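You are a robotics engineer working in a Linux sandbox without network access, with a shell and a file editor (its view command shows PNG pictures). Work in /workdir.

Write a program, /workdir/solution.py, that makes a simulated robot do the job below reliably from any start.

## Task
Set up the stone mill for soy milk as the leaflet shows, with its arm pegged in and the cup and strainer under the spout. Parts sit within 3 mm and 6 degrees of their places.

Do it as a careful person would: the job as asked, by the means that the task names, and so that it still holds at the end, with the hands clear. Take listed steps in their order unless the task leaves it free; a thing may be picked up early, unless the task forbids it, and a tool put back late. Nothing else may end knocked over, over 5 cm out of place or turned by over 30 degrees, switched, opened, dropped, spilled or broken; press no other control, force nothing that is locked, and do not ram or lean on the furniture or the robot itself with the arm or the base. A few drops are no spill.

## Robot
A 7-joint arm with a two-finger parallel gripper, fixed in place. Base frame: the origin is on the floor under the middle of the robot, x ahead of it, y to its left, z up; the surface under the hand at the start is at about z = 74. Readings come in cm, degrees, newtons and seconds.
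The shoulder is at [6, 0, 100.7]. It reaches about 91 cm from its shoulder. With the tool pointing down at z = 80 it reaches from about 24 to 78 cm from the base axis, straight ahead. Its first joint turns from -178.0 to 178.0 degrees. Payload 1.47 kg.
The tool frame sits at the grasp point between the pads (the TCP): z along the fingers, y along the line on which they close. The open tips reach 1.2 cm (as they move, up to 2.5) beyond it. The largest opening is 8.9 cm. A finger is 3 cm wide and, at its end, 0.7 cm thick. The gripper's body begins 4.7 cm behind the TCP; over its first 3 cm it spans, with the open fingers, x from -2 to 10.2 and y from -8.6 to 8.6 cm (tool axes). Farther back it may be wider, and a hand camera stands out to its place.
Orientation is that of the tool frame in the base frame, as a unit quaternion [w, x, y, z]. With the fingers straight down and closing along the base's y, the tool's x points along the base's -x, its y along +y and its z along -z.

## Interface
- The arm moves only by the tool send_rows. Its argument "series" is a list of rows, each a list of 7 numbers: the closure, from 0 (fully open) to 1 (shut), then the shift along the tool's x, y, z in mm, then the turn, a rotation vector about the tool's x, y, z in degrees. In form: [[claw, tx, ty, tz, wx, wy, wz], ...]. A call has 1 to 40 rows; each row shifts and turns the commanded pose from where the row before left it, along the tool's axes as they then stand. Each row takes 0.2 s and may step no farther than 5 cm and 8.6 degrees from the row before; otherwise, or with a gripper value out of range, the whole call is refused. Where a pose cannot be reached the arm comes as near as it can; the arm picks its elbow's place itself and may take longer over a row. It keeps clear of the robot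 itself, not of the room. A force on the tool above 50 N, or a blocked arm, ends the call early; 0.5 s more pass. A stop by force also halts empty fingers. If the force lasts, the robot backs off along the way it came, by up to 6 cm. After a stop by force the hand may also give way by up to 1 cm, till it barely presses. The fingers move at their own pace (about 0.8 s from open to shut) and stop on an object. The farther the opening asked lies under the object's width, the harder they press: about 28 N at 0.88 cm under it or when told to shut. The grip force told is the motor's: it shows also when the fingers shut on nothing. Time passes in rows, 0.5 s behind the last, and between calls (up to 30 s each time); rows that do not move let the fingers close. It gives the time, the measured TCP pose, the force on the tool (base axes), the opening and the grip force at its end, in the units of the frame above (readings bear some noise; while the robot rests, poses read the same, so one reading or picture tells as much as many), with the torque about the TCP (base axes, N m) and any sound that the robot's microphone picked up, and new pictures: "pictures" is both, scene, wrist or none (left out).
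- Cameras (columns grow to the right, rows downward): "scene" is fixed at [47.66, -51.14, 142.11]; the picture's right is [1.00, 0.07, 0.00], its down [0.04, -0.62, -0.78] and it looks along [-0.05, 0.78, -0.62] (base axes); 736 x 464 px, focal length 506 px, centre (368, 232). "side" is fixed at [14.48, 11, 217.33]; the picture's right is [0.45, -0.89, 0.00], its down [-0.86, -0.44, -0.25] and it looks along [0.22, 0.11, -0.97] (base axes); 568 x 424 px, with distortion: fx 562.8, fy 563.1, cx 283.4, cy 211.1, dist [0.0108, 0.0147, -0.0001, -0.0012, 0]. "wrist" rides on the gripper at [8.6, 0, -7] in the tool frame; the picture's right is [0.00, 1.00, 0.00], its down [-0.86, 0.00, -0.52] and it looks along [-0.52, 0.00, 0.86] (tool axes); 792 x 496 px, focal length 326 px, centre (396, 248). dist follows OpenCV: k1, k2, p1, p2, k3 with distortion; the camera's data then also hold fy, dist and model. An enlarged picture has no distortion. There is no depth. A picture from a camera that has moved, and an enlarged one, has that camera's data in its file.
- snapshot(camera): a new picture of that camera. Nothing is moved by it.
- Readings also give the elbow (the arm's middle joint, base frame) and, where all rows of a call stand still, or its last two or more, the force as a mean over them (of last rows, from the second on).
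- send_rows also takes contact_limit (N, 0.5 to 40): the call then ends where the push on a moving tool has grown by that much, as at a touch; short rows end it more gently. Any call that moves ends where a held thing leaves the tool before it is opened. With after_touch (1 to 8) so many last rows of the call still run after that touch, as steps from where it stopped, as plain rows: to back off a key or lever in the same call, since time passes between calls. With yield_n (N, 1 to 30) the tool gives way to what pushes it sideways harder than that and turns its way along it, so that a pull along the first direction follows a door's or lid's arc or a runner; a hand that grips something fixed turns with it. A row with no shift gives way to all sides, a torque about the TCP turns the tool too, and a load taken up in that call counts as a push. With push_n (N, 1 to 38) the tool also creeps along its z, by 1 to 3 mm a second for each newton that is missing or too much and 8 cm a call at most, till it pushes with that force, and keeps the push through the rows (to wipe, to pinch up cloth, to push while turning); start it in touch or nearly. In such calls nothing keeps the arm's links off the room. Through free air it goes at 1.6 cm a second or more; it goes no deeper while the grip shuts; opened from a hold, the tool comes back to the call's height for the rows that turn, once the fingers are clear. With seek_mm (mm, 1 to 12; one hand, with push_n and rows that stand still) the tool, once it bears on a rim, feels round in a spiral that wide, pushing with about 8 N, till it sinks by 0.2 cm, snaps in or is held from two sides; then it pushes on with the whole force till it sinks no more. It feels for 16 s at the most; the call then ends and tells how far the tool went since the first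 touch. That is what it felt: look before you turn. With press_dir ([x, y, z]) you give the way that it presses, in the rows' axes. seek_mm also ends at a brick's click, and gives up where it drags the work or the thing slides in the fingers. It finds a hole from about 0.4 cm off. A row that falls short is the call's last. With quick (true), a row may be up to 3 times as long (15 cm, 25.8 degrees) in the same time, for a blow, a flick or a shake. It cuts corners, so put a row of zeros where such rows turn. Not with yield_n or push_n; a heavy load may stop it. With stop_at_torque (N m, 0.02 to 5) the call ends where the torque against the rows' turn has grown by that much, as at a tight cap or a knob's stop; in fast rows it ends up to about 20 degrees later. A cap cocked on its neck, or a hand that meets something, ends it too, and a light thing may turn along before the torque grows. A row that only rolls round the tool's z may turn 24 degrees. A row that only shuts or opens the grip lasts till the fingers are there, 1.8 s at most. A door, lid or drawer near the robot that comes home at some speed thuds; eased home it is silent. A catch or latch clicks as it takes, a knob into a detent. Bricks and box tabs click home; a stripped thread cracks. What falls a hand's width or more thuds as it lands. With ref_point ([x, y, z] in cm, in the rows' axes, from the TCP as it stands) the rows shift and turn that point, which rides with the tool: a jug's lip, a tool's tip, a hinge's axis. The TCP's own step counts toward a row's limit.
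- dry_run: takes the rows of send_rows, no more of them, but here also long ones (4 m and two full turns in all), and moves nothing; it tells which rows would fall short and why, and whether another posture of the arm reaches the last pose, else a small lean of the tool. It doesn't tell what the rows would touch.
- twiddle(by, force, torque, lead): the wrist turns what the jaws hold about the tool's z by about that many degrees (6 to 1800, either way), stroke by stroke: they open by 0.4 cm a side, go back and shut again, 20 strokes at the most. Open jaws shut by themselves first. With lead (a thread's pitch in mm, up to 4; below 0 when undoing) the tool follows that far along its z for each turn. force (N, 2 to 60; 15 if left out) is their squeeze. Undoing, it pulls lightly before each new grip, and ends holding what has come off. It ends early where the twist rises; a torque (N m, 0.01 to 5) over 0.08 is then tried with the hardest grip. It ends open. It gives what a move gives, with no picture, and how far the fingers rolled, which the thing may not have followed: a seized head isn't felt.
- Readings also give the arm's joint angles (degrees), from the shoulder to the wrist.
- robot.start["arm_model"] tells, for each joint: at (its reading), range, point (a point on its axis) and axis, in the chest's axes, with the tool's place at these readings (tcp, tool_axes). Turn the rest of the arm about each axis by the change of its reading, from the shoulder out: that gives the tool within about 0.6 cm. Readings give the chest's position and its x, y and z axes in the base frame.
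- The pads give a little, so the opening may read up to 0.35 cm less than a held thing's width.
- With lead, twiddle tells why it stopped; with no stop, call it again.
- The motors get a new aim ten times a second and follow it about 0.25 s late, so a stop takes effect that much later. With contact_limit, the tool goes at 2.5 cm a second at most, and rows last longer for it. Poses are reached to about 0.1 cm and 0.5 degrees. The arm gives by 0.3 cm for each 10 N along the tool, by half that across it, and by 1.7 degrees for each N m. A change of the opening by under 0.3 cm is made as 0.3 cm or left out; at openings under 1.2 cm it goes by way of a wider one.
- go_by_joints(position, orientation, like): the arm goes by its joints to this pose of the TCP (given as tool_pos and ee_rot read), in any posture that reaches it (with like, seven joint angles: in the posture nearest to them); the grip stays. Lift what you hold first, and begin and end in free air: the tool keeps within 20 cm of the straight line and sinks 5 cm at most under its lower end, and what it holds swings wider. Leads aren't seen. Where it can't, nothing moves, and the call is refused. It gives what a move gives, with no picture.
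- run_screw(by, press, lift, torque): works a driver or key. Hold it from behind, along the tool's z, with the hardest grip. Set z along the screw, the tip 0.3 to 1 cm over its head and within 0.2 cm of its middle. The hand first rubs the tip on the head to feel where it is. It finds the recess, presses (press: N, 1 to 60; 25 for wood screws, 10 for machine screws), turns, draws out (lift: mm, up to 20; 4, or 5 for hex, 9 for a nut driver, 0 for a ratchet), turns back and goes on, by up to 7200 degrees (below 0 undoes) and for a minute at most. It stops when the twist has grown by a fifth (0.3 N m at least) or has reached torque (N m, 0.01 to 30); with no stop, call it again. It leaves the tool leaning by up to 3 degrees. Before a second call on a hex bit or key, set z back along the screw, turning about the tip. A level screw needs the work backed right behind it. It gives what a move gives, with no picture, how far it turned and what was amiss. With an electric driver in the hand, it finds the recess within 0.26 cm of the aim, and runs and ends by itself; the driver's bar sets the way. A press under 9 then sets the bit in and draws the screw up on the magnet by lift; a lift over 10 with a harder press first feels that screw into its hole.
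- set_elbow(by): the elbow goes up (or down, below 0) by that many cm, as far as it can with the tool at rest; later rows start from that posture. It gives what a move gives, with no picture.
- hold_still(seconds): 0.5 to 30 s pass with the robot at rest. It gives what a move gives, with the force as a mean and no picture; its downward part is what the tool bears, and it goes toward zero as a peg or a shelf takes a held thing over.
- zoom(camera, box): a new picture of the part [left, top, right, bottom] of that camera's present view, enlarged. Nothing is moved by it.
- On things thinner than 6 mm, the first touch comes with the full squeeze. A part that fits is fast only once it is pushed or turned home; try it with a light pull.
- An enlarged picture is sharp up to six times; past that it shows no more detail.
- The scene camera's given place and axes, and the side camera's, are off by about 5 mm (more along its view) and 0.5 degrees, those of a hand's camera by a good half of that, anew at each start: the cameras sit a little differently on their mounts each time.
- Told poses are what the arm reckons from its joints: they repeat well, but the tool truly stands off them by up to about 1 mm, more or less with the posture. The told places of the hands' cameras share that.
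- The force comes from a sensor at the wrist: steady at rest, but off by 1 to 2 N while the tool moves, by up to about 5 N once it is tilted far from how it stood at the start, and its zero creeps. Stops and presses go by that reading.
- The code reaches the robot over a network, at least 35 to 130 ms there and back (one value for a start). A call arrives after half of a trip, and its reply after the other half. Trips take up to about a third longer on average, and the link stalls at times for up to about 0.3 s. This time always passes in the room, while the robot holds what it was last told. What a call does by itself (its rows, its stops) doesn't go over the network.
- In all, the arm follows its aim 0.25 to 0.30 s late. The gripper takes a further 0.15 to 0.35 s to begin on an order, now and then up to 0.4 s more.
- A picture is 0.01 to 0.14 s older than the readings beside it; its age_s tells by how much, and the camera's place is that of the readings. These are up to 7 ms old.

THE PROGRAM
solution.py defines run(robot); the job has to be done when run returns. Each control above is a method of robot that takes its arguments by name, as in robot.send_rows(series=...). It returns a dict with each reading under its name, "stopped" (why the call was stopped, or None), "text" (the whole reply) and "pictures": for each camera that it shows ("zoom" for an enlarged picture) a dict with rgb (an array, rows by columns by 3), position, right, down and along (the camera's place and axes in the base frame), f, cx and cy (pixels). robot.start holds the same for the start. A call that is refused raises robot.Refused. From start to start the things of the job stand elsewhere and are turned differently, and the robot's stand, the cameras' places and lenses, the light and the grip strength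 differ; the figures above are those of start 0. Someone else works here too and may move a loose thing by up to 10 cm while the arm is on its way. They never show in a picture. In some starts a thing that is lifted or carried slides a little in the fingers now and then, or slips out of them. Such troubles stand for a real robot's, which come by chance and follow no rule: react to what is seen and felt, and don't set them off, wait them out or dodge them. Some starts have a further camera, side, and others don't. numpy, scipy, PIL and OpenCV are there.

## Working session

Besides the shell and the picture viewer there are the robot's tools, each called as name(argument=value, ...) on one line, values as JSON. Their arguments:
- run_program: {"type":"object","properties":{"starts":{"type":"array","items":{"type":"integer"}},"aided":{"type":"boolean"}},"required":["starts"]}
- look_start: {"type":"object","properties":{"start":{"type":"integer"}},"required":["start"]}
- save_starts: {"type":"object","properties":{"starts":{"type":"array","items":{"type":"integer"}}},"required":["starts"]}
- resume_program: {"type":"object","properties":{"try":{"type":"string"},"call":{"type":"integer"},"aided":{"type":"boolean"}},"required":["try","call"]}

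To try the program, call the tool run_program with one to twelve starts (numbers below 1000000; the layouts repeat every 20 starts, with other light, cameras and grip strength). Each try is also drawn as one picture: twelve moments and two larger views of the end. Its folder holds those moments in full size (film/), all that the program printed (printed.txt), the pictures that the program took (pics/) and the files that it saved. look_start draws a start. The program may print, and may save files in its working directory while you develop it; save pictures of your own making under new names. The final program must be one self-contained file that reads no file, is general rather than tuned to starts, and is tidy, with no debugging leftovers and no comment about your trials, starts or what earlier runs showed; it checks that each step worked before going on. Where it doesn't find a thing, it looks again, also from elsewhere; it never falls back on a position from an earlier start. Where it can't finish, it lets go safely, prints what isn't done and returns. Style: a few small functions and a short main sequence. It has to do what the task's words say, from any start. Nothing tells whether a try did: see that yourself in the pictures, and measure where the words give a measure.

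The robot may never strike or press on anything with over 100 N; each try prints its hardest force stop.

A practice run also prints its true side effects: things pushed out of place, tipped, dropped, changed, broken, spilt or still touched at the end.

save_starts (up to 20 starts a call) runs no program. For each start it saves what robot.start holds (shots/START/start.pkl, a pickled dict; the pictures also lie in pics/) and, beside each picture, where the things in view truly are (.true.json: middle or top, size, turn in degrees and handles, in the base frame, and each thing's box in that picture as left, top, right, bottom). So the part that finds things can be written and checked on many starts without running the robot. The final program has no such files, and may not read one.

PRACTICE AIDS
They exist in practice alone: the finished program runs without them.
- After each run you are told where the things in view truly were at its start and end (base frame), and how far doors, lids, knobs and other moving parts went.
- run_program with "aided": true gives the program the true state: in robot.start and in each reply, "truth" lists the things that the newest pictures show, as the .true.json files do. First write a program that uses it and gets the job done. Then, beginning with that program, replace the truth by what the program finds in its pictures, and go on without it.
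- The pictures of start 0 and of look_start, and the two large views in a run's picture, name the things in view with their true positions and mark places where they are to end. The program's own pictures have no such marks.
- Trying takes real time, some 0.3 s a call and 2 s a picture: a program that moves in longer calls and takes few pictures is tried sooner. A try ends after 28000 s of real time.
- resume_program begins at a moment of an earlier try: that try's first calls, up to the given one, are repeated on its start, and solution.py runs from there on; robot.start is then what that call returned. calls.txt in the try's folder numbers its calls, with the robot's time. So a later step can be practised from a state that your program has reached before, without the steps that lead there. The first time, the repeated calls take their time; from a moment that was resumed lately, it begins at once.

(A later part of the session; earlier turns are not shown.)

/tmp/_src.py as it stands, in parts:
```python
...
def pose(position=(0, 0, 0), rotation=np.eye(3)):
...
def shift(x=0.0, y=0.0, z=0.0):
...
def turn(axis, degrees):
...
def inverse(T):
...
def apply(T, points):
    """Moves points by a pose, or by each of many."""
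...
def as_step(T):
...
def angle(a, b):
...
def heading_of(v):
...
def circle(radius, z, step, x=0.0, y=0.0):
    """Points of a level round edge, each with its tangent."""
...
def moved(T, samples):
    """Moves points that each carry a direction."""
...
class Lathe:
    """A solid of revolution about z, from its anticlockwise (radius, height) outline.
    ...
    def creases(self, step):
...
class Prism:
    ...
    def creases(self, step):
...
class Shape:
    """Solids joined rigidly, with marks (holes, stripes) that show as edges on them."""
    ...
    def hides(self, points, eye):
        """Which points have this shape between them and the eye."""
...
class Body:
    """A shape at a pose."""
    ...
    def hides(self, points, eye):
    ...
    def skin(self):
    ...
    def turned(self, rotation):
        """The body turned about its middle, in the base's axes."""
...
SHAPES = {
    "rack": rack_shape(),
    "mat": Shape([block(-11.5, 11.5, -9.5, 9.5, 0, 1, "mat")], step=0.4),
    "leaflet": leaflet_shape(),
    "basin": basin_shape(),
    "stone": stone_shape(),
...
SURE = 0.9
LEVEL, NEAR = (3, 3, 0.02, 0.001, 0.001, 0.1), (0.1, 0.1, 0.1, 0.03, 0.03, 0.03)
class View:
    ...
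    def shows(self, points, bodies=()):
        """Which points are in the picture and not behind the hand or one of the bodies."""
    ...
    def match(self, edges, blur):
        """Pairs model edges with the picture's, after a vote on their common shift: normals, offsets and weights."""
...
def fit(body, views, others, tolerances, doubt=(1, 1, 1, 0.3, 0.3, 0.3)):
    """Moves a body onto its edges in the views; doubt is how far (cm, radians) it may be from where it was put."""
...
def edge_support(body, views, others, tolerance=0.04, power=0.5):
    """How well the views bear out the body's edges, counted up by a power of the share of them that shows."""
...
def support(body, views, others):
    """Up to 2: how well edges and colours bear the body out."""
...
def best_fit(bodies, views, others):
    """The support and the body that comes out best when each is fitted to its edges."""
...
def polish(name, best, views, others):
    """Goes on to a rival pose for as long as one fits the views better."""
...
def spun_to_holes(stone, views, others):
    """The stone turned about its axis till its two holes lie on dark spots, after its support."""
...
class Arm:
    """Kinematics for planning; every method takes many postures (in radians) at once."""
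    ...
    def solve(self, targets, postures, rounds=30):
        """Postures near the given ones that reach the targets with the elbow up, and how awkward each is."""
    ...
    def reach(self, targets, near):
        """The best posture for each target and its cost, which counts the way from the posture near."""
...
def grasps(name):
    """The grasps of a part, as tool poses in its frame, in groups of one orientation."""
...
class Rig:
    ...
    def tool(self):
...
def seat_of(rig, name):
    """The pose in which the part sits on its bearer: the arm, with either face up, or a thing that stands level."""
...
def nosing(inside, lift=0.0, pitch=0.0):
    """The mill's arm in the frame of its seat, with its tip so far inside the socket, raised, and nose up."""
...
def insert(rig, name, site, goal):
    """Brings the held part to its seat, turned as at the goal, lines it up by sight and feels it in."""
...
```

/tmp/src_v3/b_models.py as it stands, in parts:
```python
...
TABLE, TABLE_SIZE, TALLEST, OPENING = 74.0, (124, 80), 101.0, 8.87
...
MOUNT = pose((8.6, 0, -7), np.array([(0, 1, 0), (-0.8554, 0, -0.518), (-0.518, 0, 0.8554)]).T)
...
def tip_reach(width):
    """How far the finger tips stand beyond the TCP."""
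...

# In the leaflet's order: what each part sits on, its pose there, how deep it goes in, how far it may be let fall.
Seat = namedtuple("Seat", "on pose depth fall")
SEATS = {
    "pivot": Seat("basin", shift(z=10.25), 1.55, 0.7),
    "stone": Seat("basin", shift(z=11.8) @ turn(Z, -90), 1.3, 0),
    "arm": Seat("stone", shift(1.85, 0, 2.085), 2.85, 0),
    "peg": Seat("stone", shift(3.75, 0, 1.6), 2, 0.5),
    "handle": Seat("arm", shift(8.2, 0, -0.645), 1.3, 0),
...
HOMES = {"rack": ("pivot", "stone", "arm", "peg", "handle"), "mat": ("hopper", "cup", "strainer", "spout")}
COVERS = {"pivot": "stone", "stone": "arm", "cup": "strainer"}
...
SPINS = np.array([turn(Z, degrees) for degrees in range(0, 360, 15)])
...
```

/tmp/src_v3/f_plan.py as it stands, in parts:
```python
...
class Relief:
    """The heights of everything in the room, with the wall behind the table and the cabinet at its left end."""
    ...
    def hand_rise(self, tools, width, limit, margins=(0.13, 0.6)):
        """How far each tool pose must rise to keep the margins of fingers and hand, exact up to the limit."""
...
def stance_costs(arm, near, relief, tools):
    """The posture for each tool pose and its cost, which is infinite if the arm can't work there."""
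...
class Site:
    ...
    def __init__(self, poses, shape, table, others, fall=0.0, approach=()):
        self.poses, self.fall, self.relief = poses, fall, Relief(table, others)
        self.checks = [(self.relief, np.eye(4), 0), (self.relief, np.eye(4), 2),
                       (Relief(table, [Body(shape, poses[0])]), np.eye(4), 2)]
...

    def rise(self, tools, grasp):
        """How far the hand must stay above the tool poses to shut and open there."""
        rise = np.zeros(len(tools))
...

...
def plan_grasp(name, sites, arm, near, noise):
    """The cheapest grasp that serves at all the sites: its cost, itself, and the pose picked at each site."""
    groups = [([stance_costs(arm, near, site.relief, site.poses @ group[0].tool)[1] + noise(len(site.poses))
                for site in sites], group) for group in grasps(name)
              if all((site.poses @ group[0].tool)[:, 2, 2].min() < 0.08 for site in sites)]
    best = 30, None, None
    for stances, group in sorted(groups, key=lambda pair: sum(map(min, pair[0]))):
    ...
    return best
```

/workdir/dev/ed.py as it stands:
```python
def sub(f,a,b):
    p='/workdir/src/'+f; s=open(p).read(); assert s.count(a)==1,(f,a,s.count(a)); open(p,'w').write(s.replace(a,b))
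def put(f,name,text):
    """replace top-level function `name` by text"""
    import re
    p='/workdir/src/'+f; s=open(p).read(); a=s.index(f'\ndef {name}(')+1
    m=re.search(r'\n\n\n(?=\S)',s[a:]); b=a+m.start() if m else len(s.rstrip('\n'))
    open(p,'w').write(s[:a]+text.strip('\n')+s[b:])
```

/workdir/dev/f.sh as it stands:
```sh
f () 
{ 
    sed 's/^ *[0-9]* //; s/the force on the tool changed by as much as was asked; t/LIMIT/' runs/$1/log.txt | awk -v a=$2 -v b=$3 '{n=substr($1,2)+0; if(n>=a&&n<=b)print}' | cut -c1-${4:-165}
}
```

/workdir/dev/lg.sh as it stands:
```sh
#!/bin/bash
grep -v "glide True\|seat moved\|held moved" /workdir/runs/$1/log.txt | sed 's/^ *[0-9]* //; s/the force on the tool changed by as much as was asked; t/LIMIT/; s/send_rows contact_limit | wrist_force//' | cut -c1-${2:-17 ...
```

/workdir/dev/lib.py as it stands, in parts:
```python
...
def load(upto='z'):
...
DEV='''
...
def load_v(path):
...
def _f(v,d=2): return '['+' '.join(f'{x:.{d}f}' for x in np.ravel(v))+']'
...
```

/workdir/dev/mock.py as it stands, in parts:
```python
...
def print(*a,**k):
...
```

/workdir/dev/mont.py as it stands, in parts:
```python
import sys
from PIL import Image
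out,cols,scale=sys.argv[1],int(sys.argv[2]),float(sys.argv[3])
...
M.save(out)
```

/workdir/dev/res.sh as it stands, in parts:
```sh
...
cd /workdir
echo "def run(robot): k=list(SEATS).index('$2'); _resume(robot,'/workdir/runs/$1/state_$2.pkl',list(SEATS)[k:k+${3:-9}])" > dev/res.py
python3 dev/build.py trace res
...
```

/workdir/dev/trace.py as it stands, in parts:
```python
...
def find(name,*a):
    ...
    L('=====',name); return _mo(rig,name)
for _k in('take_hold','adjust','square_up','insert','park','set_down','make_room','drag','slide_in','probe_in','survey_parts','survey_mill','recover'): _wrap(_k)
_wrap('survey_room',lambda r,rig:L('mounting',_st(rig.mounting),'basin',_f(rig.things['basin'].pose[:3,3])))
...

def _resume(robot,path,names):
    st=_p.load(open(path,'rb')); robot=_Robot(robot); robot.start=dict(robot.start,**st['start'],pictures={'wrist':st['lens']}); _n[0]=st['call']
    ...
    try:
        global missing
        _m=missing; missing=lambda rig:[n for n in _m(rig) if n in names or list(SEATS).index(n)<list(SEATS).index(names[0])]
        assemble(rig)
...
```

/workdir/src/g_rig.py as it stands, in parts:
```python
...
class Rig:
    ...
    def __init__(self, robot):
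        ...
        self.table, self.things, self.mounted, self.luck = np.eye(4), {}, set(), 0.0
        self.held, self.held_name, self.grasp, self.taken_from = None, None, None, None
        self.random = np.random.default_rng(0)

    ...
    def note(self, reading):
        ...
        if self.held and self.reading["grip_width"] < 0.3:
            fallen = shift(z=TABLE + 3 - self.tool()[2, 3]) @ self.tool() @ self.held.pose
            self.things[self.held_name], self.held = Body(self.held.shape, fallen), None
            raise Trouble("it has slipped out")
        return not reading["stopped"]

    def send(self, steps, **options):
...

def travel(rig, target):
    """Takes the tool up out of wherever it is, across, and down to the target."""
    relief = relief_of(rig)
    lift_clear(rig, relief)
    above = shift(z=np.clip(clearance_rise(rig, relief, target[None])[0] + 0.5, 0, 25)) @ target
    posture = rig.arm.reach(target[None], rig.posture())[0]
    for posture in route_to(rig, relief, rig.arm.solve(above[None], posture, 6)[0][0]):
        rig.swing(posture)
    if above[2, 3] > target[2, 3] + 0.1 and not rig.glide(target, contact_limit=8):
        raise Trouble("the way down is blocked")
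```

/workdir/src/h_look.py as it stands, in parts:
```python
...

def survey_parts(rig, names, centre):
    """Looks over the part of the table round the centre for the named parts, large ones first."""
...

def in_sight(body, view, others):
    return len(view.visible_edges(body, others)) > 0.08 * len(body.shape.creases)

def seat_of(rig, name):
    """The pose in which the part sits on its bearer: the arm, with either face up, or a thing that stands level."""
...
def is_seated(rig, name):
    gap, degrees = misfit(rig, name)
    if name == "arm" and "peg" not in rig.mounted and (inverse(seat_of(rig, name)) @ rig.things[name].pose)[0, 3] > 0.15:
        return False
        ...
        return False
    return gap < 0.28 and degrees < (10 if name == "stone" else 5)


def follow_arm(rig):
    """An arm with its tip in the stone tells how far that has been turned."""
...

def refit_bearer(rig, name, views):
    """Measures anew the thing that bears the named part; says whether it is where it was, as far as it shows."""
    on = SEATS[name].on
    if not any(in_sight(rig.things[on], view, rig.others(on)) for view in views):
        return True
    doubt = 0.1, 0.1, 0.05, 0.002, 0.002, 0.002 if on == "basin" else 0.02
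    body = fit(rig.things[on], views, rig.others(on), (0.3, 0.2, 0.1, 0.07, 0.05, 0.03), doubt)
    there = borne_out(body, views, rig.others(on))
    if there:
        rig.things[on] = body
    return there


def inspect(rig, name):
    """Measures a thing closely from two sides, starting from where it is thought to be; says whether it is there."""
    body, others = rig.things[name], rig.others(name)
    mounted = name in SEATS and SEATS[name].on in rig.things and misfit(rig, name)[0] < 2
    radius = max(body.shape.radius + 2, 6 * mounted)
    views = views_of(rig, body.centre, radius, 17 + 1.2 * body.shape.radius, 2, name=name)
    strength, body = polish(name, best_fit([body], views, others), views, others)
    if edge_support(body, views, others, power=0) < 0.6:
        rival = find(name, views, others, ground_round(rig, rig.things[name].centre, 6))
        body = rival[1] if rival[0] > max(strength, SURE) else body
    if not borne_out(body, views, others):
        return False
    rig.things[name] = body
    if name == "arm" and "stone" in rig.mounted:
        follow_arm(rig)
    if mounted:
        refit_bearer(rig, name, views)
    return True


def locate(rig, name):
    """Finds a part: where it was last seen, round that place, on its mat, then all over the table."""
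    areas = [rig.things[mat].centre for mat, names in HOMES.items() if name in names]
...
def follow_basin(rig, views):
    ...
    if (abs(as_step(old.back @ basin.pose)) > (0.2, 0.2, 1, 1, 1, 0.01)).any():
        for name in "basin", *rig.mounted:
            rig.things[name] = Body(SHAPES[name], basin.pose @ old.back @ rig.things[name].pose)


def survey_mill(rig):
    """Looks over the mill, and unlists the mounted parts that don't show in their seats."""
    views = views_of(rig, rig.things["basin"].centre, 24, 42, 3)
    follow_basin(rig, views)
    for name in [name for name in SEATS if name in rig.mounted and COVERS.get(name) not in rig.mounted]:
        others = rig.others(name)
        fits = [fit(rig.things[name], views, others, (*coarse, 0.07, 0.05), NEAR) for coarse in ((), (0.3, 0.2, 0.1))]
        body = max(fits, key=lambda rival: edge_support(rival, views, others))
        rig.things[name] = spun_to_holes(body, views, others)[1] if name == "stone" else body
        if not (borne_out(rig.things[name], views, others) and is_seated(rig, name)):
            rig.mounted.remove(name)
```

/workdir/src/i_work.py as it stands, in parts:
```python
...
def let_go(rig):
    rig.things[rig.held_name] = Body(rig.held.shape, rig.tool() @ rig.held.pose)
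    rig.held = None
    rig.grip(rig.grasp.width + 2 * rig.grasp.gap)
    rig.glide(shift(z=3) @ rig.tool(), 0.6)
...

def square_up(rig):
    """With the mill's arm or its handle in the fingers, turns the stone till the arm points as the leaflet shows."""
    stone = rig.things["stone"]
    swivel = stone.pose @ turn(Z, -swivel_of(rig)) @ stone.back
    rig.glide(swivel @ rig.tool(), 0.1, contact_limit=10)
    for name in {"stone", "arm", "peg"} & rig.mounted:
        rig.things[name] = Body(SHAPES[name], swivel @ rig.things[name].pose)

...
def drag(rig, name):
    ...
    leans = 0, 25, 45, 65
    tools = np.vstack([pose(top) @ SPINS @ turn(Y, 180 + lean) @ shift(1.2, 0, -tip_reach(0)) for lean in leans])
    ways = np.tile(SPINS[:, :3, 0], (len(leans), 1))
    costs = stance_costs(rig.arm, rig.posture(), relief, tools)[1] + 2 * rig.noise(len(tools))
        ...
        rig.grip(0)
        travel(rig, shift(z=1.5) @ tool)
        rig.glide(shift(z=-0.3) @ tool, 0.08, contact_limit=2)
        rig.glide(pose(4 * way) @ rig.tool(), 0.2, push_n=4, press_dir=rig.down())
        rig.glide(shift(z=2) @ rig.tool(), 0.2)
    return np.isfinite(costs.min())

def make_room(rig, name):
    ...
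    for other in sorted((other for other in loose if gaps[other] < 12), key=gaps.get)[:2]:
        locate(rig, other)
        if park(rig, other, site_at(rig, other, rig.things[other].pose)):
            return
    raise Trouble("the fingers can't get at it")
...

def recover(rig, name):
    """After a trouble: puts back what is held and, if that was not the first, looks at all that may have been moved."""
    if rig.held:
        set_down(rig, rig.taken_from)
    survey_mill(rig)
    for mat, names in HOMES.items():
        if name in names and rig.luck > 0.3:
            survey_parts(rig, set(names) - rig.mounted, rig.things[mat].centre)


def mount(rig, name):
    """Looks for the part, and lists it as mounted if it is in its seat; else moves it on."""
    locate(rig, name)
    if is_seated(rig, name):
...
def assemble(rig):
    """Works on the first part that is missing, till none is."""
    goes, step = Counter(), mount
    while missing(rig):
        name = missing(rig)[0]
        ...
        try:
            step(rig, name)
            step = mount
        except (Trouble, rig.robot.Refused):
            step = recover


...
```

```bash
cd /workdir && . dev/f.sh; f 016_start118 126 156 200; R=runs/016_start118; python3 dev/mont.py /tmp/m.png 2 0.7 $R/o136_arm.jpg $R/o147_arm.jpg $R/o149_stone.jpg $R/o152_arm.jpg
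```

```text
c131 seen arm True col 0.92 edge 0.79 [21.97 71.99 74.60] tilt 0.3 yaw -35.5 | truth[21.8 72.0 74.7] 180 -36.0
c131 plan arm 2 3.04 g 1.51 w 1.8 gap 0.8 tilt 45 beta 45 at [5.55 0.00 2.57]
c131 take_hold arm
c132  grip 3.4 -> 3.4 0.1 F [-1.0 0.8 0.0]
c136  seen arm True col 0.84 edge 0.86 [21.94 71.97 74.63] tilt 0.3 yaw -35.6 | truth[21.8 72.0 74.7] 180 -36.0
c137  glide True miss [0.6 0.3 0.3] [0.0 0.0 0.2] F [2.7 -0.8 0.2]
c138  glide True miss [-0.8 -0.4 -0.5] [0.0 -0.1 -0.4] F [2.7 -0.9 0.4]
c139  glide True miss [0.3 -0.0 0.6] [0.0 0.0 0.2] F [2.7 -1.0 0.0]
c140  grip 0 -> 1.8 22.4 F [3.0 -1.0 0.5]
c140 insert arm
c141  glide True miss [-0.0 0.1 0.7] [-0.0 -0.1 0.0] F [3.1 -1.3 0.0]
c142  REFUSED go_by_joints it found no way there; nothing moved
c143  swing off: from [60 55 11 59 39 63 -96] asked [61 59 16 48 -10 92 -133] got [67 59 4 48 0 92 -137]
c147  seen arm True col 0.81 edge 0.87 [43.76 46.02 90.52] tilt 41.0 yaw 83.1 | truth[43.7 46.1 90.5] 139 83.0
c147  held moved [1.0 -0.2 -0.3] [-0.1 -0.5 0.0] w 1.8
c149  seen stone True col 0.66 edge 0.87 [48.83 38.31 88.28] tilt 0.2 yaw 116.7 | truth[48.7 38.4 88.3] 0 117.0
c149  seat moved [-0.4 0.1 0.4]mm[-0.0 0.0 -0.1]
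c150  glide True miss [-14.4 -17.3 23.9] [20.9 -37.7 -29.4] F [-2.3 0.7 -1.6]
c152  seen arm True col 0.78 edge 0.86 [43.77 45.93 90.43] tilt 40.6 yaw 83.5 | truth[43.7 46.0 90.4] 140 83.0
c152  held moved [0.2 -0.0 -0.1] [0.0 0.2 0.0] w 1.8
c152  slide_in
c153   glide True miss [-9.4 -40.9 24.7] [19.2 -27.5 -25.3] F [-3.9 2.2 1.3]
c154   ! send_rows contact_limit | wrist_force: [-3.1, 0.5, -0.8] | stopped in row 3: LIMITh |
c155   glide False miss [-11.0 -37.6 25.2] [19.7 -27.4 -25.4] F [-2.8 0.3 -0.9]
c156   ! send_rows contact_limit | wrist_force: [-2.6, 0.6, -1.1] | stopped in row 3: LIMITh |
```

View /tmp/m.png

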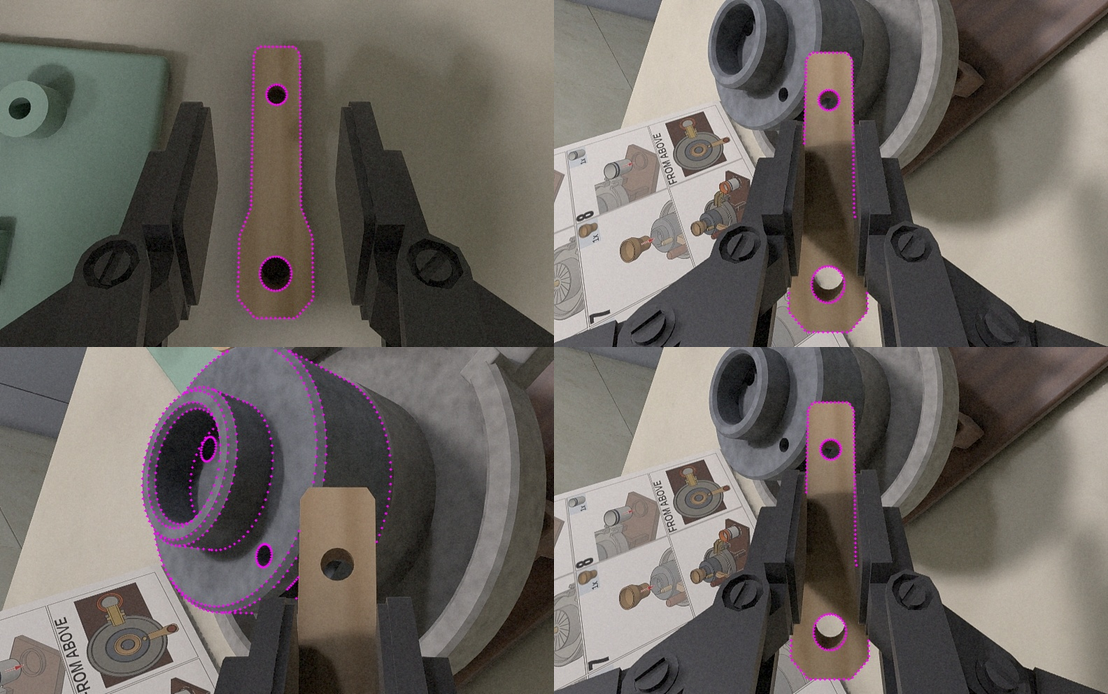

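```bash
cd /workdir && cat > /tmp/t.py <<'EOF'
import sys; sys.path.insert(0,'/workdir/dev')
from lib import *
exec(load()); exec(DEV)
st=pickle.load(open('/workdir/runs/016_start118/state_arm.pkl','rb'))
arm=Arm(st['start']); things={k:Body(SHAPES[k],T) for k,T in st['things'].items()}
class R: pass
rig=R(); rig.things=things
seat=seat_of(rig,'arm')
for g in grasps('arm'):
    for x in g:
        if np.allclose(x.tool[:3,3],(5.55,0,2.57),atol=.02):
            for off in (np.eye(4),nosing(0,-.2,10),nosing(-1.5,1.05,10)):
                q,c=arm.reach((seat@off@x.tool)[None],np.zeros(7)); print(_f(np.degrees(q),0),c)
            print()
EOF
python3 /tmp/t.py; for r in runs/016*; do echo $r; grep -A7 "probe_in" $r/log.txt | grep "glide" | head -3| cut -c7-90; done
```

```text
[64 53 -1 55 -35 100 128] [0.76429752]
[65 75 16 23 -57 120 -169] [inf]
[62 62 20 44 -55 116 -169] [inf]

[64 53 -1 55 -35 100 -52] [0.65321376]
[72 78 -22 18 -25 117 -62] [inf]
[71 84 -18 6 -28 123 -64] [inf]

runs/016_start118
c309   glide True miss [-0.9 -0.2 0.4] [-0.2 0.0 0.4] F [-2.5 -0.2 0.2]
c310   glide True miss [-0.4 0.1 -0.7] [-0.2 0.0 -0.3] F [-2.5 0.3 0.1]
c312   glide False miss [-0.3 -0.6 2.0] [-0.2 0.0 -0.1] F [-2.4 0.3 1.6]
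runs/016_start40
runs/016_start41
c237   glide True miss [-0.4 -0.5 0.0] [0.2 -0.2 -0.2] F [-0.5 -0.1 -0.1]
c238   glide True miss [-0.7 -1.0 -1.2] [-0.3 0.1 -0.3] F [-0.4 0.0 0.0]
c239   glide True miss [-0.1 0.0 1.3] [0.2 -0.1 0.2] F [-0.6 -0.2 2.1]
runs/016_start43
c243   glide True miss [-0.7 0.8 -0.5] [0.1 0.0 -0.2] F [-0.6 0.2 -0.4]
c244   glide True miss [-0.2 -0.5 0.1] [0.1 -0.1 0.4] F [-0.6 0.2 -0.3]
c246   glide False miss [0.0 0.8 1.7] [-0.2 0.2 -0.1] F [-0.3 0.0 1.1]
runs/016_start46
c242   glide True miss [-0.3 -0.0 -0.6] [0.1 0.2 -0.1] F [-0.5 -2.0 1.0]
c243   glide True miss [0.2 0.2 0.7] [0.4 -0.3 -0.1] F [-1.0 -1.3 1.0]
c245   glide False miss [-0.0 0.3 2.4] [0.1 -0.3 -0.2] F [-0.9 -1.8 2.4]
runs/016_start47
c525   glide True miss [-0.4 -0.4 0.1] [0.1 0.0 0.0] F [-0.1 -0.2 0.0]
c526   glide True miss [-0.6 0.4 -0.4] [0.1 0.0 0.0] F [-0.2 -0.2 0.0]
c527   glide True miss [0.6 -0.2 1.0] [0.2 -0.0 0.0] F [-0.4 -0.5 2.8]
runs/016_start48
c246   glide True miss [-0.2 -0.0 0.1] [-0.3 -0.0 0.4] F [-0.1 0.2 -0.3]
c247   glide True miss [0.6 -0.8 -0.9] [0.1 0.2 -0.1] F [-0.1 0.2 -0.1]
c248   glide True miss [-0.6 -0.1 0.9] [0.1 0.2 0.0] F [-0.1 0.3 0.5]
runs/016_start49
c537   glide True miss [0.6 -0.5 -0.8] [0.2 0.4 -0.3] F [0.0 0.3 0.1]
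c538   glide True miss [0.9 -0.4 -0.3] [-0.3 -0.2 0.2] F [-0.1 0.3 0.0]
c540   glide False miss [-0.0 0.2 1.6] [0.2 -0.1 -0.3] F [0.7 -0.2 1.3]
runs/016_start50
c378   glide True miss [0.4 0.3 0.2] [0.1 0.0 0.1] F [0.4 0.9 -2.2]
c379   glide True miss [-0.0 0.2 -0.6] [0.0 0.1 0.0] F [0.6 1.2 -2.1]
c381   glide False miss [0.3 0.2 1.3] [0.2 0.1 0.1] F [0.4 1.1 -0.4]
```

```bash
cd /workdir && cat > dev/test_hole.py <<'EOF'
import sys,re; sys.path.insert(0,'/workdir/dev')
from lib import *
exec(load()); exec(DEV)
HOLE=Shape([Lathe([(0,3.59),(0.36,3.59),(0.36,3.6),(0,3.6)],frame=shift(3.75))],step=0.08)
out={}
for f in sorted(sum((glob.glob(f'/workdir/runs/{r}*/log.txt') for r in sys.argv[1:]),[])):
    part=None
    for l in open(f):
        if '=====' in l: part=l.split()[-1]
        m=re.match(r'\s*\d+ c(\d+)( +)seen stone (\w+) col (\S+) edge (\S+) \[([^\]]*)\] tilt \S+ yaw (\S+).*truth\[([^\]]*)\] \S+ (\S+)',l)
        if not m or part not in('arm','peg','hopper'): continue
        b,V,O=load_v(f.replace('log.txt',f'v{int(m[1]):03d}_stone.pkl'))
        D=np.arange(-12,12.1,.5); t=time.time()
        s=[edge_support(Body(HOLE,b.pose@turn(Z,d)),V,O+[b],.06) for d in D]; k=np.argmax(s)
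        tr=(float(m[9])-float(m[7])+180)%360-180
        out.setdefault((part,len(V)),[]).append(f'{s[k]:.2f}:{D[k]:+.1f}/{tr:+.1f}')
for k,v in out.items(): print(k,' '.join(v))
print(time.time()-t)
EOF
python3 dev/test_hole.py 016
```

```text
('arm', 1) 1.27:+0.0/+0.3 1.23:+3.0/+3.9 1.23:+0.0/+0.3 1.24:+0.0/+0.4 1.25:+0.0/+0.2 1.18:+0.0/+0.3 1.24:+0.0/-0.1
('arm', 2) 1.17:-0.5/+0.1 1.24:+0.0/-0.4 1.21:+0.0/+0.8 1.21:+0.5/+0.7 1.25:+3.0/+3.2 1.12:+0.0/-0.1 1.26:+0.0/-0.1 1.25:+0.0/-0.3
('peg', 1) 1.27:+0.0/+0.4 1.27:+0.0/-0.2 1.25:+0.0/+0.7 1.27:+0.0/+0.1 1.27:+3.0/+3.2 1.27:-6.0/-5.8 1.25:-7.5/-6.6 1.27:-7.0/-6.7 1.25:-7.5/-7.6 1.25:-8.5/-7.6 1.21:-8.0/-7.3 1.25:-8.5/-8.1 1.26:-2.0/-1.8 1.21:+0.0/-0.2 1.26:+0.0/+0.1 1.20:+0.0/-0.3
('peg', 2) 0.46:+4.0/+0.1 0.43:-5.0/-1.0 0.48:-4.0/+1.0 0.40:+3.5/+0.2 0.31:-11.5/-5.9 0.35:-4.5/-6.7 0.42:-12.0/-7.7 0.41:-4.5/-7.7 0.42:-4.0/-7.5 0.49:-5.0/-8.2 0.34:-5.5/-1.4 0.41:-4.0/+0.0 0.48:-4.0/+0.0 0.45:-5.0/-0.3
('hopper', 1) 0.58:-6.5/-0.5 0.31:+12.0/-0.8 0.55:-4.5/+0.8 0.51:-5.5/+0.5 0.51:-9.0/-2.4 0.56:+5.0/-0.3 0.59:+5.5/+0.4 0.33:-8.5/-0.9
('hopper', 2) 0.42:-6.0/-0.4 0.41:+4.0/-0.3 0.44:-12.0/+0.9 0.39:+3.0/+0.4 0.48:-6.0/-2.4 0.42:+5.5/-0.2 0.38:+6.0/+0.3 0.35:-8.0/-0.8
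('arm', 3) 0.68:-0.5/+0.2
0.2585031986236572
```

```bash
cd /workdir && cat > /tmp/e2.py <<'EOF'
import sys; sys.path.insert(0,'/workdir/dev')
from ed import *
# ---- models
sub('b_models.py','''# In the leaflet's order:''','''PEG_HOLE = Shape([Lathe([(0, 3.59), (0.36, 3.59), (0.36, 3.6), (0, 3.6)], frame=shift(3.75))], step=0.08)

# In the leaflet's order:''')
# ---- planning
sub('f_plan.py','''        self.poses, self.fall, self.relief = poses, fall, Relief(table, others)
''','''        self.poses, self.fall, self.approach, self.relief = poses, fall, approach, Relief(table, others)
''')
sub('f_plan.py','''    def rise(self, tools, grasp):
''','''    def stances(self, arm, near, tool):
        """The cost of the arm's posture at each of the poses, or on the approach if that is worse."""
        return np.max([stance_costs(arm, near, self.relief, offset @ self.poses @ tool)[1]
                       for offset in (np.eye(4), *self.approach)], 0)

    def rise(self, tools, grasp):
''')
sub('f_plan.py','''    groups = [([stance_costs(arm, near, site.relief, site.poses @ group[0].tool)[1] + noise(len(site.poses))
                for site in sites], group) for group in grasps(name)
              if all((site.poses @ group[0].tool)[:, 2, 2].min() < 0.08 for site in sites)]
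''','''    groups = [([site.stances(arm, near, group[0].tool) + noise(len(site.poses)) for site in sites], group)
              for group in grasps(name) if all((site.poses @ group[0].tool)[:, 2, 2].min() < 0.08 for site in sites)]
''')
# ---- rig
sub('g_rig.py','''            fallen = shift(z=TABLE + 3 - self.tool()[2, 3]) @ self.tool() @ self.held.pose
            self.things[self.held_name], self.held = Body(self.held.shape, fallen), None
            raise Trouble("it has slipped out")
        return not reading["stopped"]
''','''            self.unload(fallen=True)
            raise Trouble("it has slipped out")
        return not reading["stopped"]

    def unload(self, fallen=False):
        """Takes the held part to be where the fingers leave it, or to lie right below that."""
        T = self.tool() @ self.held.pose
        if fallen:
            T = shift(z=Relief(self.table, self.others()).rise(apply(T, self.held.shape.creases[:, :3]), 0.45)) @ T
        self.things[self.held_name], self.held = Body(self.held.shape, T), None

    def is_at(self, target, slack):
        """Whether the tool, and all within 10 cm of it, is within about so many cm of the target."""
        return np.linalg.norm(as_step(inverse(self.tool()) @ target) * (1, 1, 1, 10, 10, 10)) < slack
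''')
put('g_rig.py','travel','''
def travel(rig, target):
    """Takes the tool up out of wherever it is, across, and down to the target."""
    relief = relief_of(rig)
    posture, cost = rig.arm.reach(target[None], rig.posture())
    if not np.isfinite(cost[0]):
        raise Trouble("out of reach")
    lift_clear(rig, relief)
    above = shift(z=np.clip(clearance_rise(rig, relief, target[None])[0] + 0.5, 0, 25)) @ target
    for posture in route_to(rig, relief, rig.arm.solve(above[None], posture, 6)[0][0]):
        rig.swing(posture)
    if above[2, 3] > target[2, 3] + 0.1:
        rig.glide(target, contact_limit=8)
    if not rig.is_at(target, 1.2):
        raise Trouble("the tool did not get there")
''')
# ---- looking
put('h_look.py','look_at','''
def viewpoints(rig, centre, radius, distance, before, name, slants):
    """The best tool poses from which to see a place, or the named thing there, from a side unlike the views before."""
    relief = relief_of(rig)
    cameras = np.array([pose(centre) @ turn(Z, side) @ turn(Y, slant) @ turn(Z, roll) @ turn(X, 180) @ shift(z=-distance)
                        for side, slant, roll in product(range(0, 360, 45), slants, range(0, 360, 45))]) @ turn(X, -12)
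    tools = cameras @ inverse(MOUNT)
    tools = tools[clearance_rise(rig, relief, tools) < -0.5]
    costs = stance_costs(rig.arm, rig.posture(), relief, tools)[1] + rig.noise(len(tools))
    points = rig.things[name].skin()[:, :3] if name else centre + circle(radius / 2, 0, 1)[:, :3]
    for k in np.flatnonzero(np.isfinite(costs)):
        camera = tools[k] @ MOUNT
        hidden = [body.hides(points[::len(points) // 20 + 1], camera[:3, 3]) for body in rig.others(name)]
        costs[k] += 4 * np.any(hidden, 0).mean()
        for view in before:
            costs[k] += 0.04 * max(55 - angle(view.eye - centre, camera[:3, 3] - centre), 0)
            costs[k] += 0.015 * max(85 - angle(view.camera[:3, 0], camera[:3, 0]), 0)
    return tools[np.argsort(costs)[:min(4, np.isfinite(costs).sum())]]


def look_at(rig, centre, radius, distance, before=(), name=None, slants=(15, 35)):
    """Takes a picture from the best viewpoint that the arm gets to, farther off and more aslant if need be."""
    for farther, more in (0, ()), (6, (45,)), (14, (40, 55)):
        for tool in viewpoints(rig, centre, radius, distance + farther, before, name, slants + more):
            with suppress(Trouble):
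                travel(rig, tool)
                return rig.picture(centre, radius)
    raise Trouble("no place to look from")
''')
put('h_look.py','survey_parts','''
def survey_parts(rig, names, centre, least=SURE):
    """Looks over the part of the table round the centre for the named parts, large ones first; says which it saw."""
    views, seen = views_of(rig, centre, 24, 42, 2, slants=(12, 24)), []
    for name in sorted(names, key=lambda key: -len(SHAPES[key].skin) * SHAPES[key].step ** 2):
        strength, body = find(name, views, rig.others(name), ground_round(rig, centre, 28))
        if strength > least:
            rig.things[name] = body
            seen.append(name)
    return seen
''')
sub('h_look.py','''def in_sight(body, view, others):''','''def identified(body, views, others):
    """A stricter test, for a thing that may be anywhere."""
    likely = edge_support(body, views, others, power=0) + presence(body, views, others) > 1.05
    return borne_out(body, views, others) and (likely or support(body, views, others) > SURE)


def in_sight(body, view, others):''')
sub('h_look.py','''    gap, degrees = misfit(rig, name)
    if name == "arm" and "peg"''','''    if name == "arm" and "peg"''')
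sub('h_look.py','''    return gap < 0.28 and degrees < (10 if name == "stone" else 5)
''','''    return np.less(misfit(rig, name), {"pivot": (0.45, 20), "peg": (0.28, 12), "stone": (0.28, 10)}.get(name, (0.28, 5))).all()
''')
put('h_look.py','follow_arm','''
def swivel(rig, degrees):
    """The move that turns things about the stone's axis."""
    return rig.things["stone"].pose @ turn(Z, degrees) @ rig.things["stone"].back


def carry_along(rig, names, move):
    for name in names:
        rig.things[name] = Body(SHAPES[name], move @ rig.things[name].pose)


def note_swivel(rig, degrees):
    carry_along(rig, rig.mounted & {"stone", "arm", "peg", "handle"}, swivel(rig, degrees))


def follow_tip(rig, name):
    """The arm or the peg, with its tip in the stone, tells how far that has been turned."""
    crossing, farthest = {"arm": ((1.9, 0, 0), 6.2), "peg": ((0, 0, 0.485), 4.1)}[name]
    x, y, z = apply(rig.things["stone"].back @ rig.things[name].pose, crossing)
    if 3.3 < np.hypot(x, y) < farthest and abs(z - 2.085) < 0.4:
        note_swivel(rig, heading_of((x, y)))


def follow_mark(rig, mark, views, others, least):
    """Looks whether the stone has been turned a little, by a body that turns with it, if that shows well enough."""
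    strength, degrees = max((edge_support(Body(mark.shape, swivel(rig, degrees) @ mark.pose), views, others, 0.07), degrees)
                            for degrees in np.arange(-12, 12.1, 0.4))
    if strength > least:
        note_swivel(rig, degrees)
''')
put('h_look.py','refit_bearer','''
def refit_bearer(rig, name, views):
    """Measures anew the thing that bears the named part; says whether it is where it was, as far as it shows."""
    on = SEATS[name].on
    if not any(in_sight(rig.things[on], view, rig.others(on)) for view in views):
        return True
    if on == "arm":
        follow_mark(rig, rig.things[on], views, rig.others(on), 0.3)
    doubt = 0.1, 0.1, 0.05, 0.002, 0.002, 0.02 if on == "arm" else 0.002
    body = fit(rig.things[on], views, rig.others(on), (0.3, 0.2, 0.1, 0.07, 0.05, 0.03), doubt)
    if not borne_out(body, views, rig.others(on)):
        return False
    rig.things[on] = body
    if on == "stone" and "peg" not in rig.mounted:
        follow_mark(rig, Body(PEG_HOLE, body.pose), views, rig.others(), 0.7)
    return True
''')
put('h_look.py','inspect','''
def inspect(rig, name):
    """Measures a part closely from two sides, starting from where it is thought to be; says whether it is there."""
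    for _ in range(2):
        aim, others = rig.things[name], rig.others(name)
        at_seat = SEATS[name].on in rig.mounted | {"basin"} and misfit(rig, name)[0] < 2
        views = views_of(rig, aim.centre, max(aim.shape.radius + 2, 6 * at_seat), 17 + 1.2 * aim.shape.radius, 2, name=name)
        strength, body = polish(name, best_fit([aim], views, others), views, others)
        if edge_support(body, views, others, power=0) < 0.6:
            rival = find(name, views, others, ground_round(rig, aim.centre, 6))
            body = rival[1] if rival[0] > max(strength, SURE) else body
        if not identified(body, views, others):
            return False
        rig.things[name] = body
        if np.linalg.norm(body.centre - aim.centre) < 2:
            break
    if name in ("arm", "peg") and "stone" in rig.mounted:
        follow_tip(rig, name)
    if at_seat:
        refit_bearer(rig, name, views)
    return True
''')
put('h_look.py','locate','''
def search(rig, name):
    """Looks for a part round where it was last, on its mat, then all over the table."""
    areas = [rig.things[key].centre for key in (name, *(mat for mat in HOMES if name in HOMES[mat])) if key in rig.things]
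    for centre in areas + list(apply(rig.table, [(x, y, 0) for y in (-18, 12) for x in (0, -36, 36)])):
        with suppress(Trouble):
            if survey_parts(rig, [name], centre, 0.7) and inspect(rig, name):
                return
        rig.things.pop(name, None)
    raise Trouble("it is not found")
''')
sub('h_look.py','''        for name in "basin", *rig.mounted:
            rig.things[name] = Body(SHAPES[name], basin.pose @ old.back @ rig.things[name].pose)
''','''        carry_along(rig, ["basin", *rig.mounted], basin.pose @ old.back)
''')
put('h_look.py','survey_mill','''
def survey_mill(rig):
    """Looks over the mill, and unlists the mounted parts that are in sight but don't show in their seats."""
    views = views_of(rig, rig.things["basin"].centre, 24, 42, 3)
    follow_basin(rig, views)
    if "arm" in rig.mounted:
        follow_mark(rig, rig.things["arm"], views, rig.others("arm"), 0.3)
    for name in [name for name in SEATS if name in rig.mounted and COVERS.get(name) not in rig.mounted]:
        others = rig.others(name)
        if any(in_sight(rig.things[name], view, others) for view in views):
            fits = [fit(rig.things[name], views, others, (*coarse, 0.07, 0.05), NEAR) for coarse in ((), (0.3, 0.2, 0.1))]
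            body = max(fits, key=lambda rival: edge_support(rival, views, others))
            rig.things[name] = spun_to_holes(body, views, others)[1] if name == "stone" else body
            if not (borne_out(rig.things[name], views, others) and is_seated(rig, name)):
                rig.mounted.remove(name)
''')
# ---- work
sub('i_work.py','''    rig.things[rig.held_name] = Body(rig.held.shape, rig.tool() @ rig.held.pose)
    rig.held = None
''','''    rig.unload()
''')
put('i_work.py','probe_in','''
def probe_in(rig, goal, depth, slack):
    """Feels for the hole with light touches, at the goal and round it; says whether the part got in."""
    for aim in [goal] + [pose(offset) @ goal for offset in circle(0.15, 0, 1)[::3, :3]]:
        for short in 0.35, 0.25:
            rig.glide(shift(z=depth + short) @ aim, 0.1)
        rig.glide(shift(z=depth / 3) @ aim, 0.04, contact_limit=2.5)
        if rig.tool()[2, 3] < aim[2, 3] + 0.6 * depth:
            rig.glide(shift(z=-slack) @ aim, 0.06, contact_limit=4)
            return True
    return False
''')
put('i_work.py','square_up','''
def square_up(rig):
    """With the mill's arm or its handle in the fingers, turns the stone till the arm points as the leaflet shows."""
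    degrees = -swivel_of(rig)
    rig.glide(swivel(rig, degrees) @ rig.tool(), 0.1, contact_limit=10)
    note_swivel(rig, degrees)
''')
put('i_work.py','insert','''
def line_up(rig, name, site, tool_at, near):
    """Measures the held part and its seat, and brings the part to the near pose before the seat."""
    measure_held(rig)
    if not refit_bearer(rig, name, [rig.picture(site.poses[0][:3, 3], 9 if SEATS[name].on == "basin" else 6)]):
        raise Trouble("its seat has moved")
    if site.relief.hand_rise(tool_at(np.eye(4))[None], rig.grasp.width, np.inf, (0.05, 0.2))[0] > site.fall + 0.3:
        raise Trouble("as it now sits in the fingers, the hand has no room")
    rig.glide(tool_at(near), 0.3, contact_limit=5)
    if not rig.is_at(tool_at(near), 0.8):
        raise Trouble("the way to its seat is blocked")
    measure_held(rig)


def insert(rig, name, site, goal):
    """Brings the held part to its seat, turned as at the goal, lines it up by sight and feels it in."""
    def tool_at(offset):
        return seat_of(rig, name) @ offset @ spin @ rig.held.back

    spin, depth = inverse(seat_of(rig, name)) @ goal, SEATS[name].depth
    far, near = (nosing(-gap, 0.3 + gap / 2, 10) if name == "arm" else shift(z=depth + gap) for gap in (1.5, 0.8))
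    travel(rig, tool_at(far))
    for _ in range(3):
        line_up(rig, name, site, tool_at, near)
        if name == "arm":
            got_in = slide_in(rig, seat_of(rig, name), tool_at)
        else:
            # A firm push on the handle would tip the stone, and one on the spout would turn it in the fingers.
            feel_in = probe_in if name in ("handle", "spout") else lower_in
            fall = min(site.rise(tool_at(np.eye(4))[None], rig.grasp)[0], site.fall)
            got_in = feel_in(rig, tool_at(shift(z=fall)), depth - fall, 0 if fall else 0.25)
        if got_in:
            if name in ("arm", "handle"):
                square_up(rig)
            return let_go(rig)
        rig.glide(tool_at(far), 0.3)
    raise Trouble("it does not go in")
''')
sub('i_work.py','''    tools = np.vstack([pose(top) @ SPINS @ turn(Y, 180 + lean) @ shift(1.2, 0, -tip_reach(0)) for lean in leans])
''','''    tools = np.vstack([pose(top) @ SPINS @ shift(-0.3) @ turn(Y, 180 + lean) @ shift(1.5, 0, -tip_reach(0)) for lean in leans])
''')
sub('i_work.py','''        travel(rig, shift(z=1.5) @ tool)
        rig.glide(shift(z=-0.3) @ tool, 0.08, contact_limit=2)
        rig.glide(pose(4 * way) @ rig.tool(), 0.2, push_n=4, press_dir=rig.down())
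        rig.glide(shift(z=2) @ rig.tool(), 0.2)
''','''        travel(rig, shift(z=1.5) @ tool)
        rig.glide(shift(z=0.3) @ tool, 0.2, contact_limit=4)
        rig.follow([pose(max(length, 0) * way) @ tool for length in np.arange(-1.6, 4.1, 0.2)], push_n=4, press_dir=rig.down())
        rig.glide(shift(z=2) @ rig.tool(), 0.2)
''')
sub('i_work.py','''        locate(rig, other)
        if park(rig, other, site_at(rig, other, rig.things[other].pose)):
''','''        if inspect(rig, other) and park(rig, other, site_at(rig, other, rig.things[other].pose)):
''')
put('i_work.py','recover','''
def recover(rig, name):
    """After a trouble: puts back what is held, finds that part again, and looks at all that may have been moved."""
    if rig.held:
        set_down(rig, rig.taken_from)
    if rig.dropped:
        search(rig, rig.dropped)
        rig.dropped = None
    survey_mill(rig)
    for mat, names in HOMES.items():
        if name in names and rig.luck > 0.3:
            survey_parts(rig, set(names) - rig.mounted, rig.things[mat].centre)
''')
sub('i_work.py','''    locate(rig, name)
    if is_seated(rig, name):''','''    if name not in rig.things or not inspect(rig, name):
        search(rig, name)
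    if is_seated(rig, name):''')
sub('g_rig.py','''            self.unload(fallen=True)
            raise''','''            self.dropped = self.held_name
            self.unload()
            raise''')
sub('g_rig.py','''    def unload(self, fallen=False):
        """Takes the held part to be where the fingers leave it, or to lie right below that."""
        T = self.tool() @ self.held.pose
        if fallen:
''','''    def unload(self):
        """Takes the held part to be where the fingers leave it or, if it was dropped, to lie right below that."""
        T = self.tool() @ self.held.pose
        if self.dropped == self.held_name:
''')
sub('g_rig.py','''        self.held, self.held_name, self.grasp, self.taken_from = None, None, None, None
''','''        self.held = self.held_name = self.grasp = self.taken_from = self.dropped = None
''')
EOF
python3 /tmp/e2.py && sed -i "s/'slide_in','probe_in'/'slide_in','probe_in','search'/" dev/trace.py && python3 dev/build.py trace
```

```text
1895 lines
```

```bash
cd /workdir && cat > /tmp/e3.py <<'EOF'
import sys; sys.path.insert(0,'/workdir/dev')
from ed import *
sub('i_work.py','''    goes, step = Counter(), mount
''','''    goes, troubled = Counter(), False
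''')
sub('i_work.py','''            step(rig, name)
            step = mount
        except (Trouble, rig.robot.Refused):
            step = recover
''','''            (recover if troubled or rig.dropped else mount)(rig, name)
            troubled = False
        except (Trouble, rig.robot.Refused):
            troubled = True
''')
sub('h_look.py','''        others = rig.others(name)
        if any(in_sight(rig.things[name], view, others) for view in views):
''','''        others = rig.others(name)
        if not has_bearer(rig, name):
            rig.mounted.remove(name)
        elif any(in_sight(rig.things[name], view, others) for view in views):
''')
sub('h_look.py','''SEATS[name].on in rig.mounted | {"basin"} and misfit''','''has_bearer(rig, name) and misfit''')
sub('h_look.py','''def seat_of(rig, name):''','''def has_bearer(rig, name):
    return SEATS[name].on in rig.mounted | {"basin"}


def seat_of(rig, name):''')
EOF
python3 /tmp/e3.py && python3 - <<'EOF'
p='/workdir/dev/trace.py'; s=open(p).read()
s=s.replace("def _resume(robot,path,names):","def _resume(robot,path,names,dropped=0):")
s=s.replace("""    try:
        global missing""","""    if dropped:
        n=names[0]; _n[0]=dropped; rig.claw=1.; rig.held_name=rig.dropped=n; del rig.things[n]
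        rig.held=Body(SHAPES[n],inverse(rig.tool())@pose(rig.tool()[:3,3]-SHAPES[n].centre-2*Z)); rig.unload()
    try:
        global missing""")
open(p,'w').write(s)
p='/workdir/dev/res.sh'; s=open(p).read()
s=s.replace("list(SEATS)[k:k+${3:-9}])","list(SEATS)[k:k+${3:-9}],${4:-0})")
open(p,'w').write(s)
EOF
dev/res.sh 016_start40 stone 3 291
```

```text
1907 lines
call 269
```

resume_program(try="016_start40", call=291, aided=true)

```text
start 40: the program ran to its end; ended at 732 s after 131 calls; force stops 0; side effects: none; picture: runs/017_start40/film.png
truly, at the start (base frame, cm): stone mill basin middle [48.8, 34.7, 79.9], turned 77.0 degrees; brass pivot middle [15.5, 47.3, 76.4], turned 47.0 degrees; top millstone middle [23.1, 52.4, 77.5], turned -125.0 degrees; mill arm middle [15.3, 56.1, 76.5], turned -125.0 degrees; locking peg middle [26.6, 45.4, 76.2], turned 72.0 degrees; mill handle middle [19.9, 44.6, 78.6], turned -15.0 degrees; bean hopper middle [63.5, 16.9, 77.4], turned 120.0 degrees; soy milk cup middle [69.0, 3.3, 77.6], turned 62.0 degrees; pulp strainer middle [65.4, -6.7, 76.2], turned -173.0 degrees; bamboo spout middle [55.3, 13.3, 76.2], turned 80.0 degrees; green draining board middle [60.9, 7.0, 74.5], turned -47.0 degrees
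truly, at the end (base frame, cm): stone mill basin middle [48.8, 34.8, 79.9], turned 77.0 degrees; brass pivot middle [47.7, 30.5, 85.6], turned -43.0 degrees; top millstone middle [47.6, 30.6, 88.3], turned -11.0 degrees; mill arm middle [54.1, 29.1, 87.7], turned -13.0 degrees; locking peg middle [51.3, 29.9, 89.5], turned 33.0 degrees; mill handle middle [19.9, 44.6, 78.6], turned -15.0 degrees; bean hopper middle [63.5, 16.9, 77.4], turned 120.0 degrees; soy milk cup middle [69.0, 3.3, 77.6], turned 62.0 degrees; pulp strainer middle [65.4, -6.7, 76.2], turned -173.0 degrees; bamboo spout middle [55.3, 13.3, 76.2], turned 80.0 degrees; green draining board middle [60.9, 7.0, 74.5], turned -47.0 degrees; stone mill leaflet middle [67.7, 55.9, 87.3], turned -44.0 degrees
```

```bash
cd /workdir && dev/lg.sh 017_start40 160 | grep -v grip | head -70
```

```text
c291 recover stone
c291  search stone
c291   survey_parts
c300    find stone 1.43 [47.7 30.6 88.3]
c307   seen stone True col 0.82 edge 0.62 [47.75 30.62 88.32] tilt 0.3 yaw -10.2 | truth[47.8 30.7 88.3] 0 -10.0
c307   seen basin True col 0.76 edge 0.71 [48.69 34.71 79.91] tilt 0.1 yaw 76.9 | truth[48.8 34.7 79.9] 0 77.0
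c307  survey_mill
c319   seen basin True col 0.72 edge 0.60 [48.66 34.73 79.92] tilt 0.1 yaw 76.8 | truth[48.8 34.7 79.9] 0 77.0
c319 ===== stone
c328 seen stone True col 0.92 edge 0.64 [47.70 30.69 88.19] tilt 0.3 yaw -9.7 | truth[47.8 30.7 88.3] 0 -10.0
c328 seen basin True col 0.74 edge 0.61 [48.67 34.73 79.87] tilt 0.1 yaw 76.9 | truth[48.8 34.7 79.9] 0 77.0
c328 seated stone True [0.26 3.45]  [-0.03 0.19 -0.17]
c328 ===== arm
c335 seen arm True col 0.70 edge 0.71 [15.24 56.10 76.41] tilt 0.3 yaw -125.2 | truth[15.3 56.1 76.5] 0 -125.0
c335 plan arm 2 2.25 g 1.27 w 2.6 gap 0.8 tilt 0 beta 180 at [7.70 0.00 -2.11]
c335 take_hold arm
c341  seen arm True col 0.85 edge 0.79 [15.13 56.14 76.40] tilt 179.7 yaw -125.4 | truth[15.3 56.1 76.5] 0 -125.0
c345 insert arm
c355  seen arm True col 0.89 edge 0.85 [58.37 28.84 87.74] tilt 172.6 yaw -10.3 | truth[58.4 28.9 87.7] 7 -10.0
c357  seen stone True col 0.28 edge 0.75 [47.60 30.66 88.27] tilt 0.3 yaw -9.7 | truth[47.8 30.7 88.3] 0 -10.0
c360  seen arm True col 0.88 edge 0.83 [57.70 28.86 87.66] tilt 170.0 yaw -9.8 | truth[57.7 29.0 87.6] 10 -10.0
c360  slide_in
c362   ! : [0.9, -0.6, -0.6] | stopped in row 11: LIMIT |
c363   glide False miss [2.8 -0.6 0.2] [0.3 -0.2 -0.3] F [0.2 -0.1 -0.6]
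c364   ! : [0.1, -0.5, 0.2] | stopped in row 11: LIMIT |
c365   glide False miss [-0.0 -0.3 1.5] [0.3 0.1 0.2] F [-0.2 -0.3 -0.4]
c369  square_up
c380 seen arm True col 0.88 edge 0.74 [54.02 29.08 87.73] tilt 178.4 yaw -13.4 | truth[54.1 29.1 87.7] 1 -13.0
c380 seen stone True col 0.90 edge 0.61 [47.48 30.58 88.24] tilt 0.3 yaw -14.1 | truth[47.6 30.6 88.3] 0 -11.0
c380 seated arm True [0.15 2.34] swivel 0.25 [0.06 -0.14 0.00]
c380 ===== peg
c387 seen peg True col 0.89 edge 0.70 [26.51 45.17 76.07] tilt 0.3 yaw 0.0 | truth[26.6 45.4 76.2] 0 72.0
c387 plan peg 2 1.29 g 1.00 w 1.2 gap 0.8 tilt 0 beta 0 at [0.81 -0.00 4.90]
c387 take_hold peg
c391  seen peg True col 0.93 edge 0.86 [26.42 45.25 76.11] tilt 0.3 yaw 30.0 | truth[26.6 45.4 76.2] 0 72.0
c395 insert peg
c402  seen peg True col 0.79 edge 0.81 [51.07 29.66 92.93] tilt 1.1 yaw -11.6 | truth[51.2 29.8 93.0] 0 33.0
c404  seen stone True col 0.64 edge 0.79 [47.51 30.52 88.28] tilt 0.3 yaw -11.7 | truth[47.6 30.6 88.3] 0 -11.0
c407  seen peg True col 0.81 edge 0.78 [51.18 29.78 92.29] tilt 0.3 yaw -11.8 | truth[51.3 29.9 92.4] 1 33.0
c410  ! : [-0.4, -0.4, 0.0] | stopped in row 25: LIMIT |
c411  glide False miss [0.3 0.4 1.5] [-0.2 -0.1 -0.0] F [-0.4 -0.4 -0.3]
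c421 seen peg True col 0.91 edge 0.68 [51.43 29.80 89.56] tilt 3.6 yaw -11.7 | truth[51.3 29.9 89.5] 0 33.0
c421 seen stone True col 0.89 edge 0.60 [47.56 30.52 88.29] tilt 0.3 yaw -11.3 | truth[47.6 30.6 88.3] 0 -11.0
c421 seated peg True [0.20 3.56]  [0.20 0.05 0.01]
```

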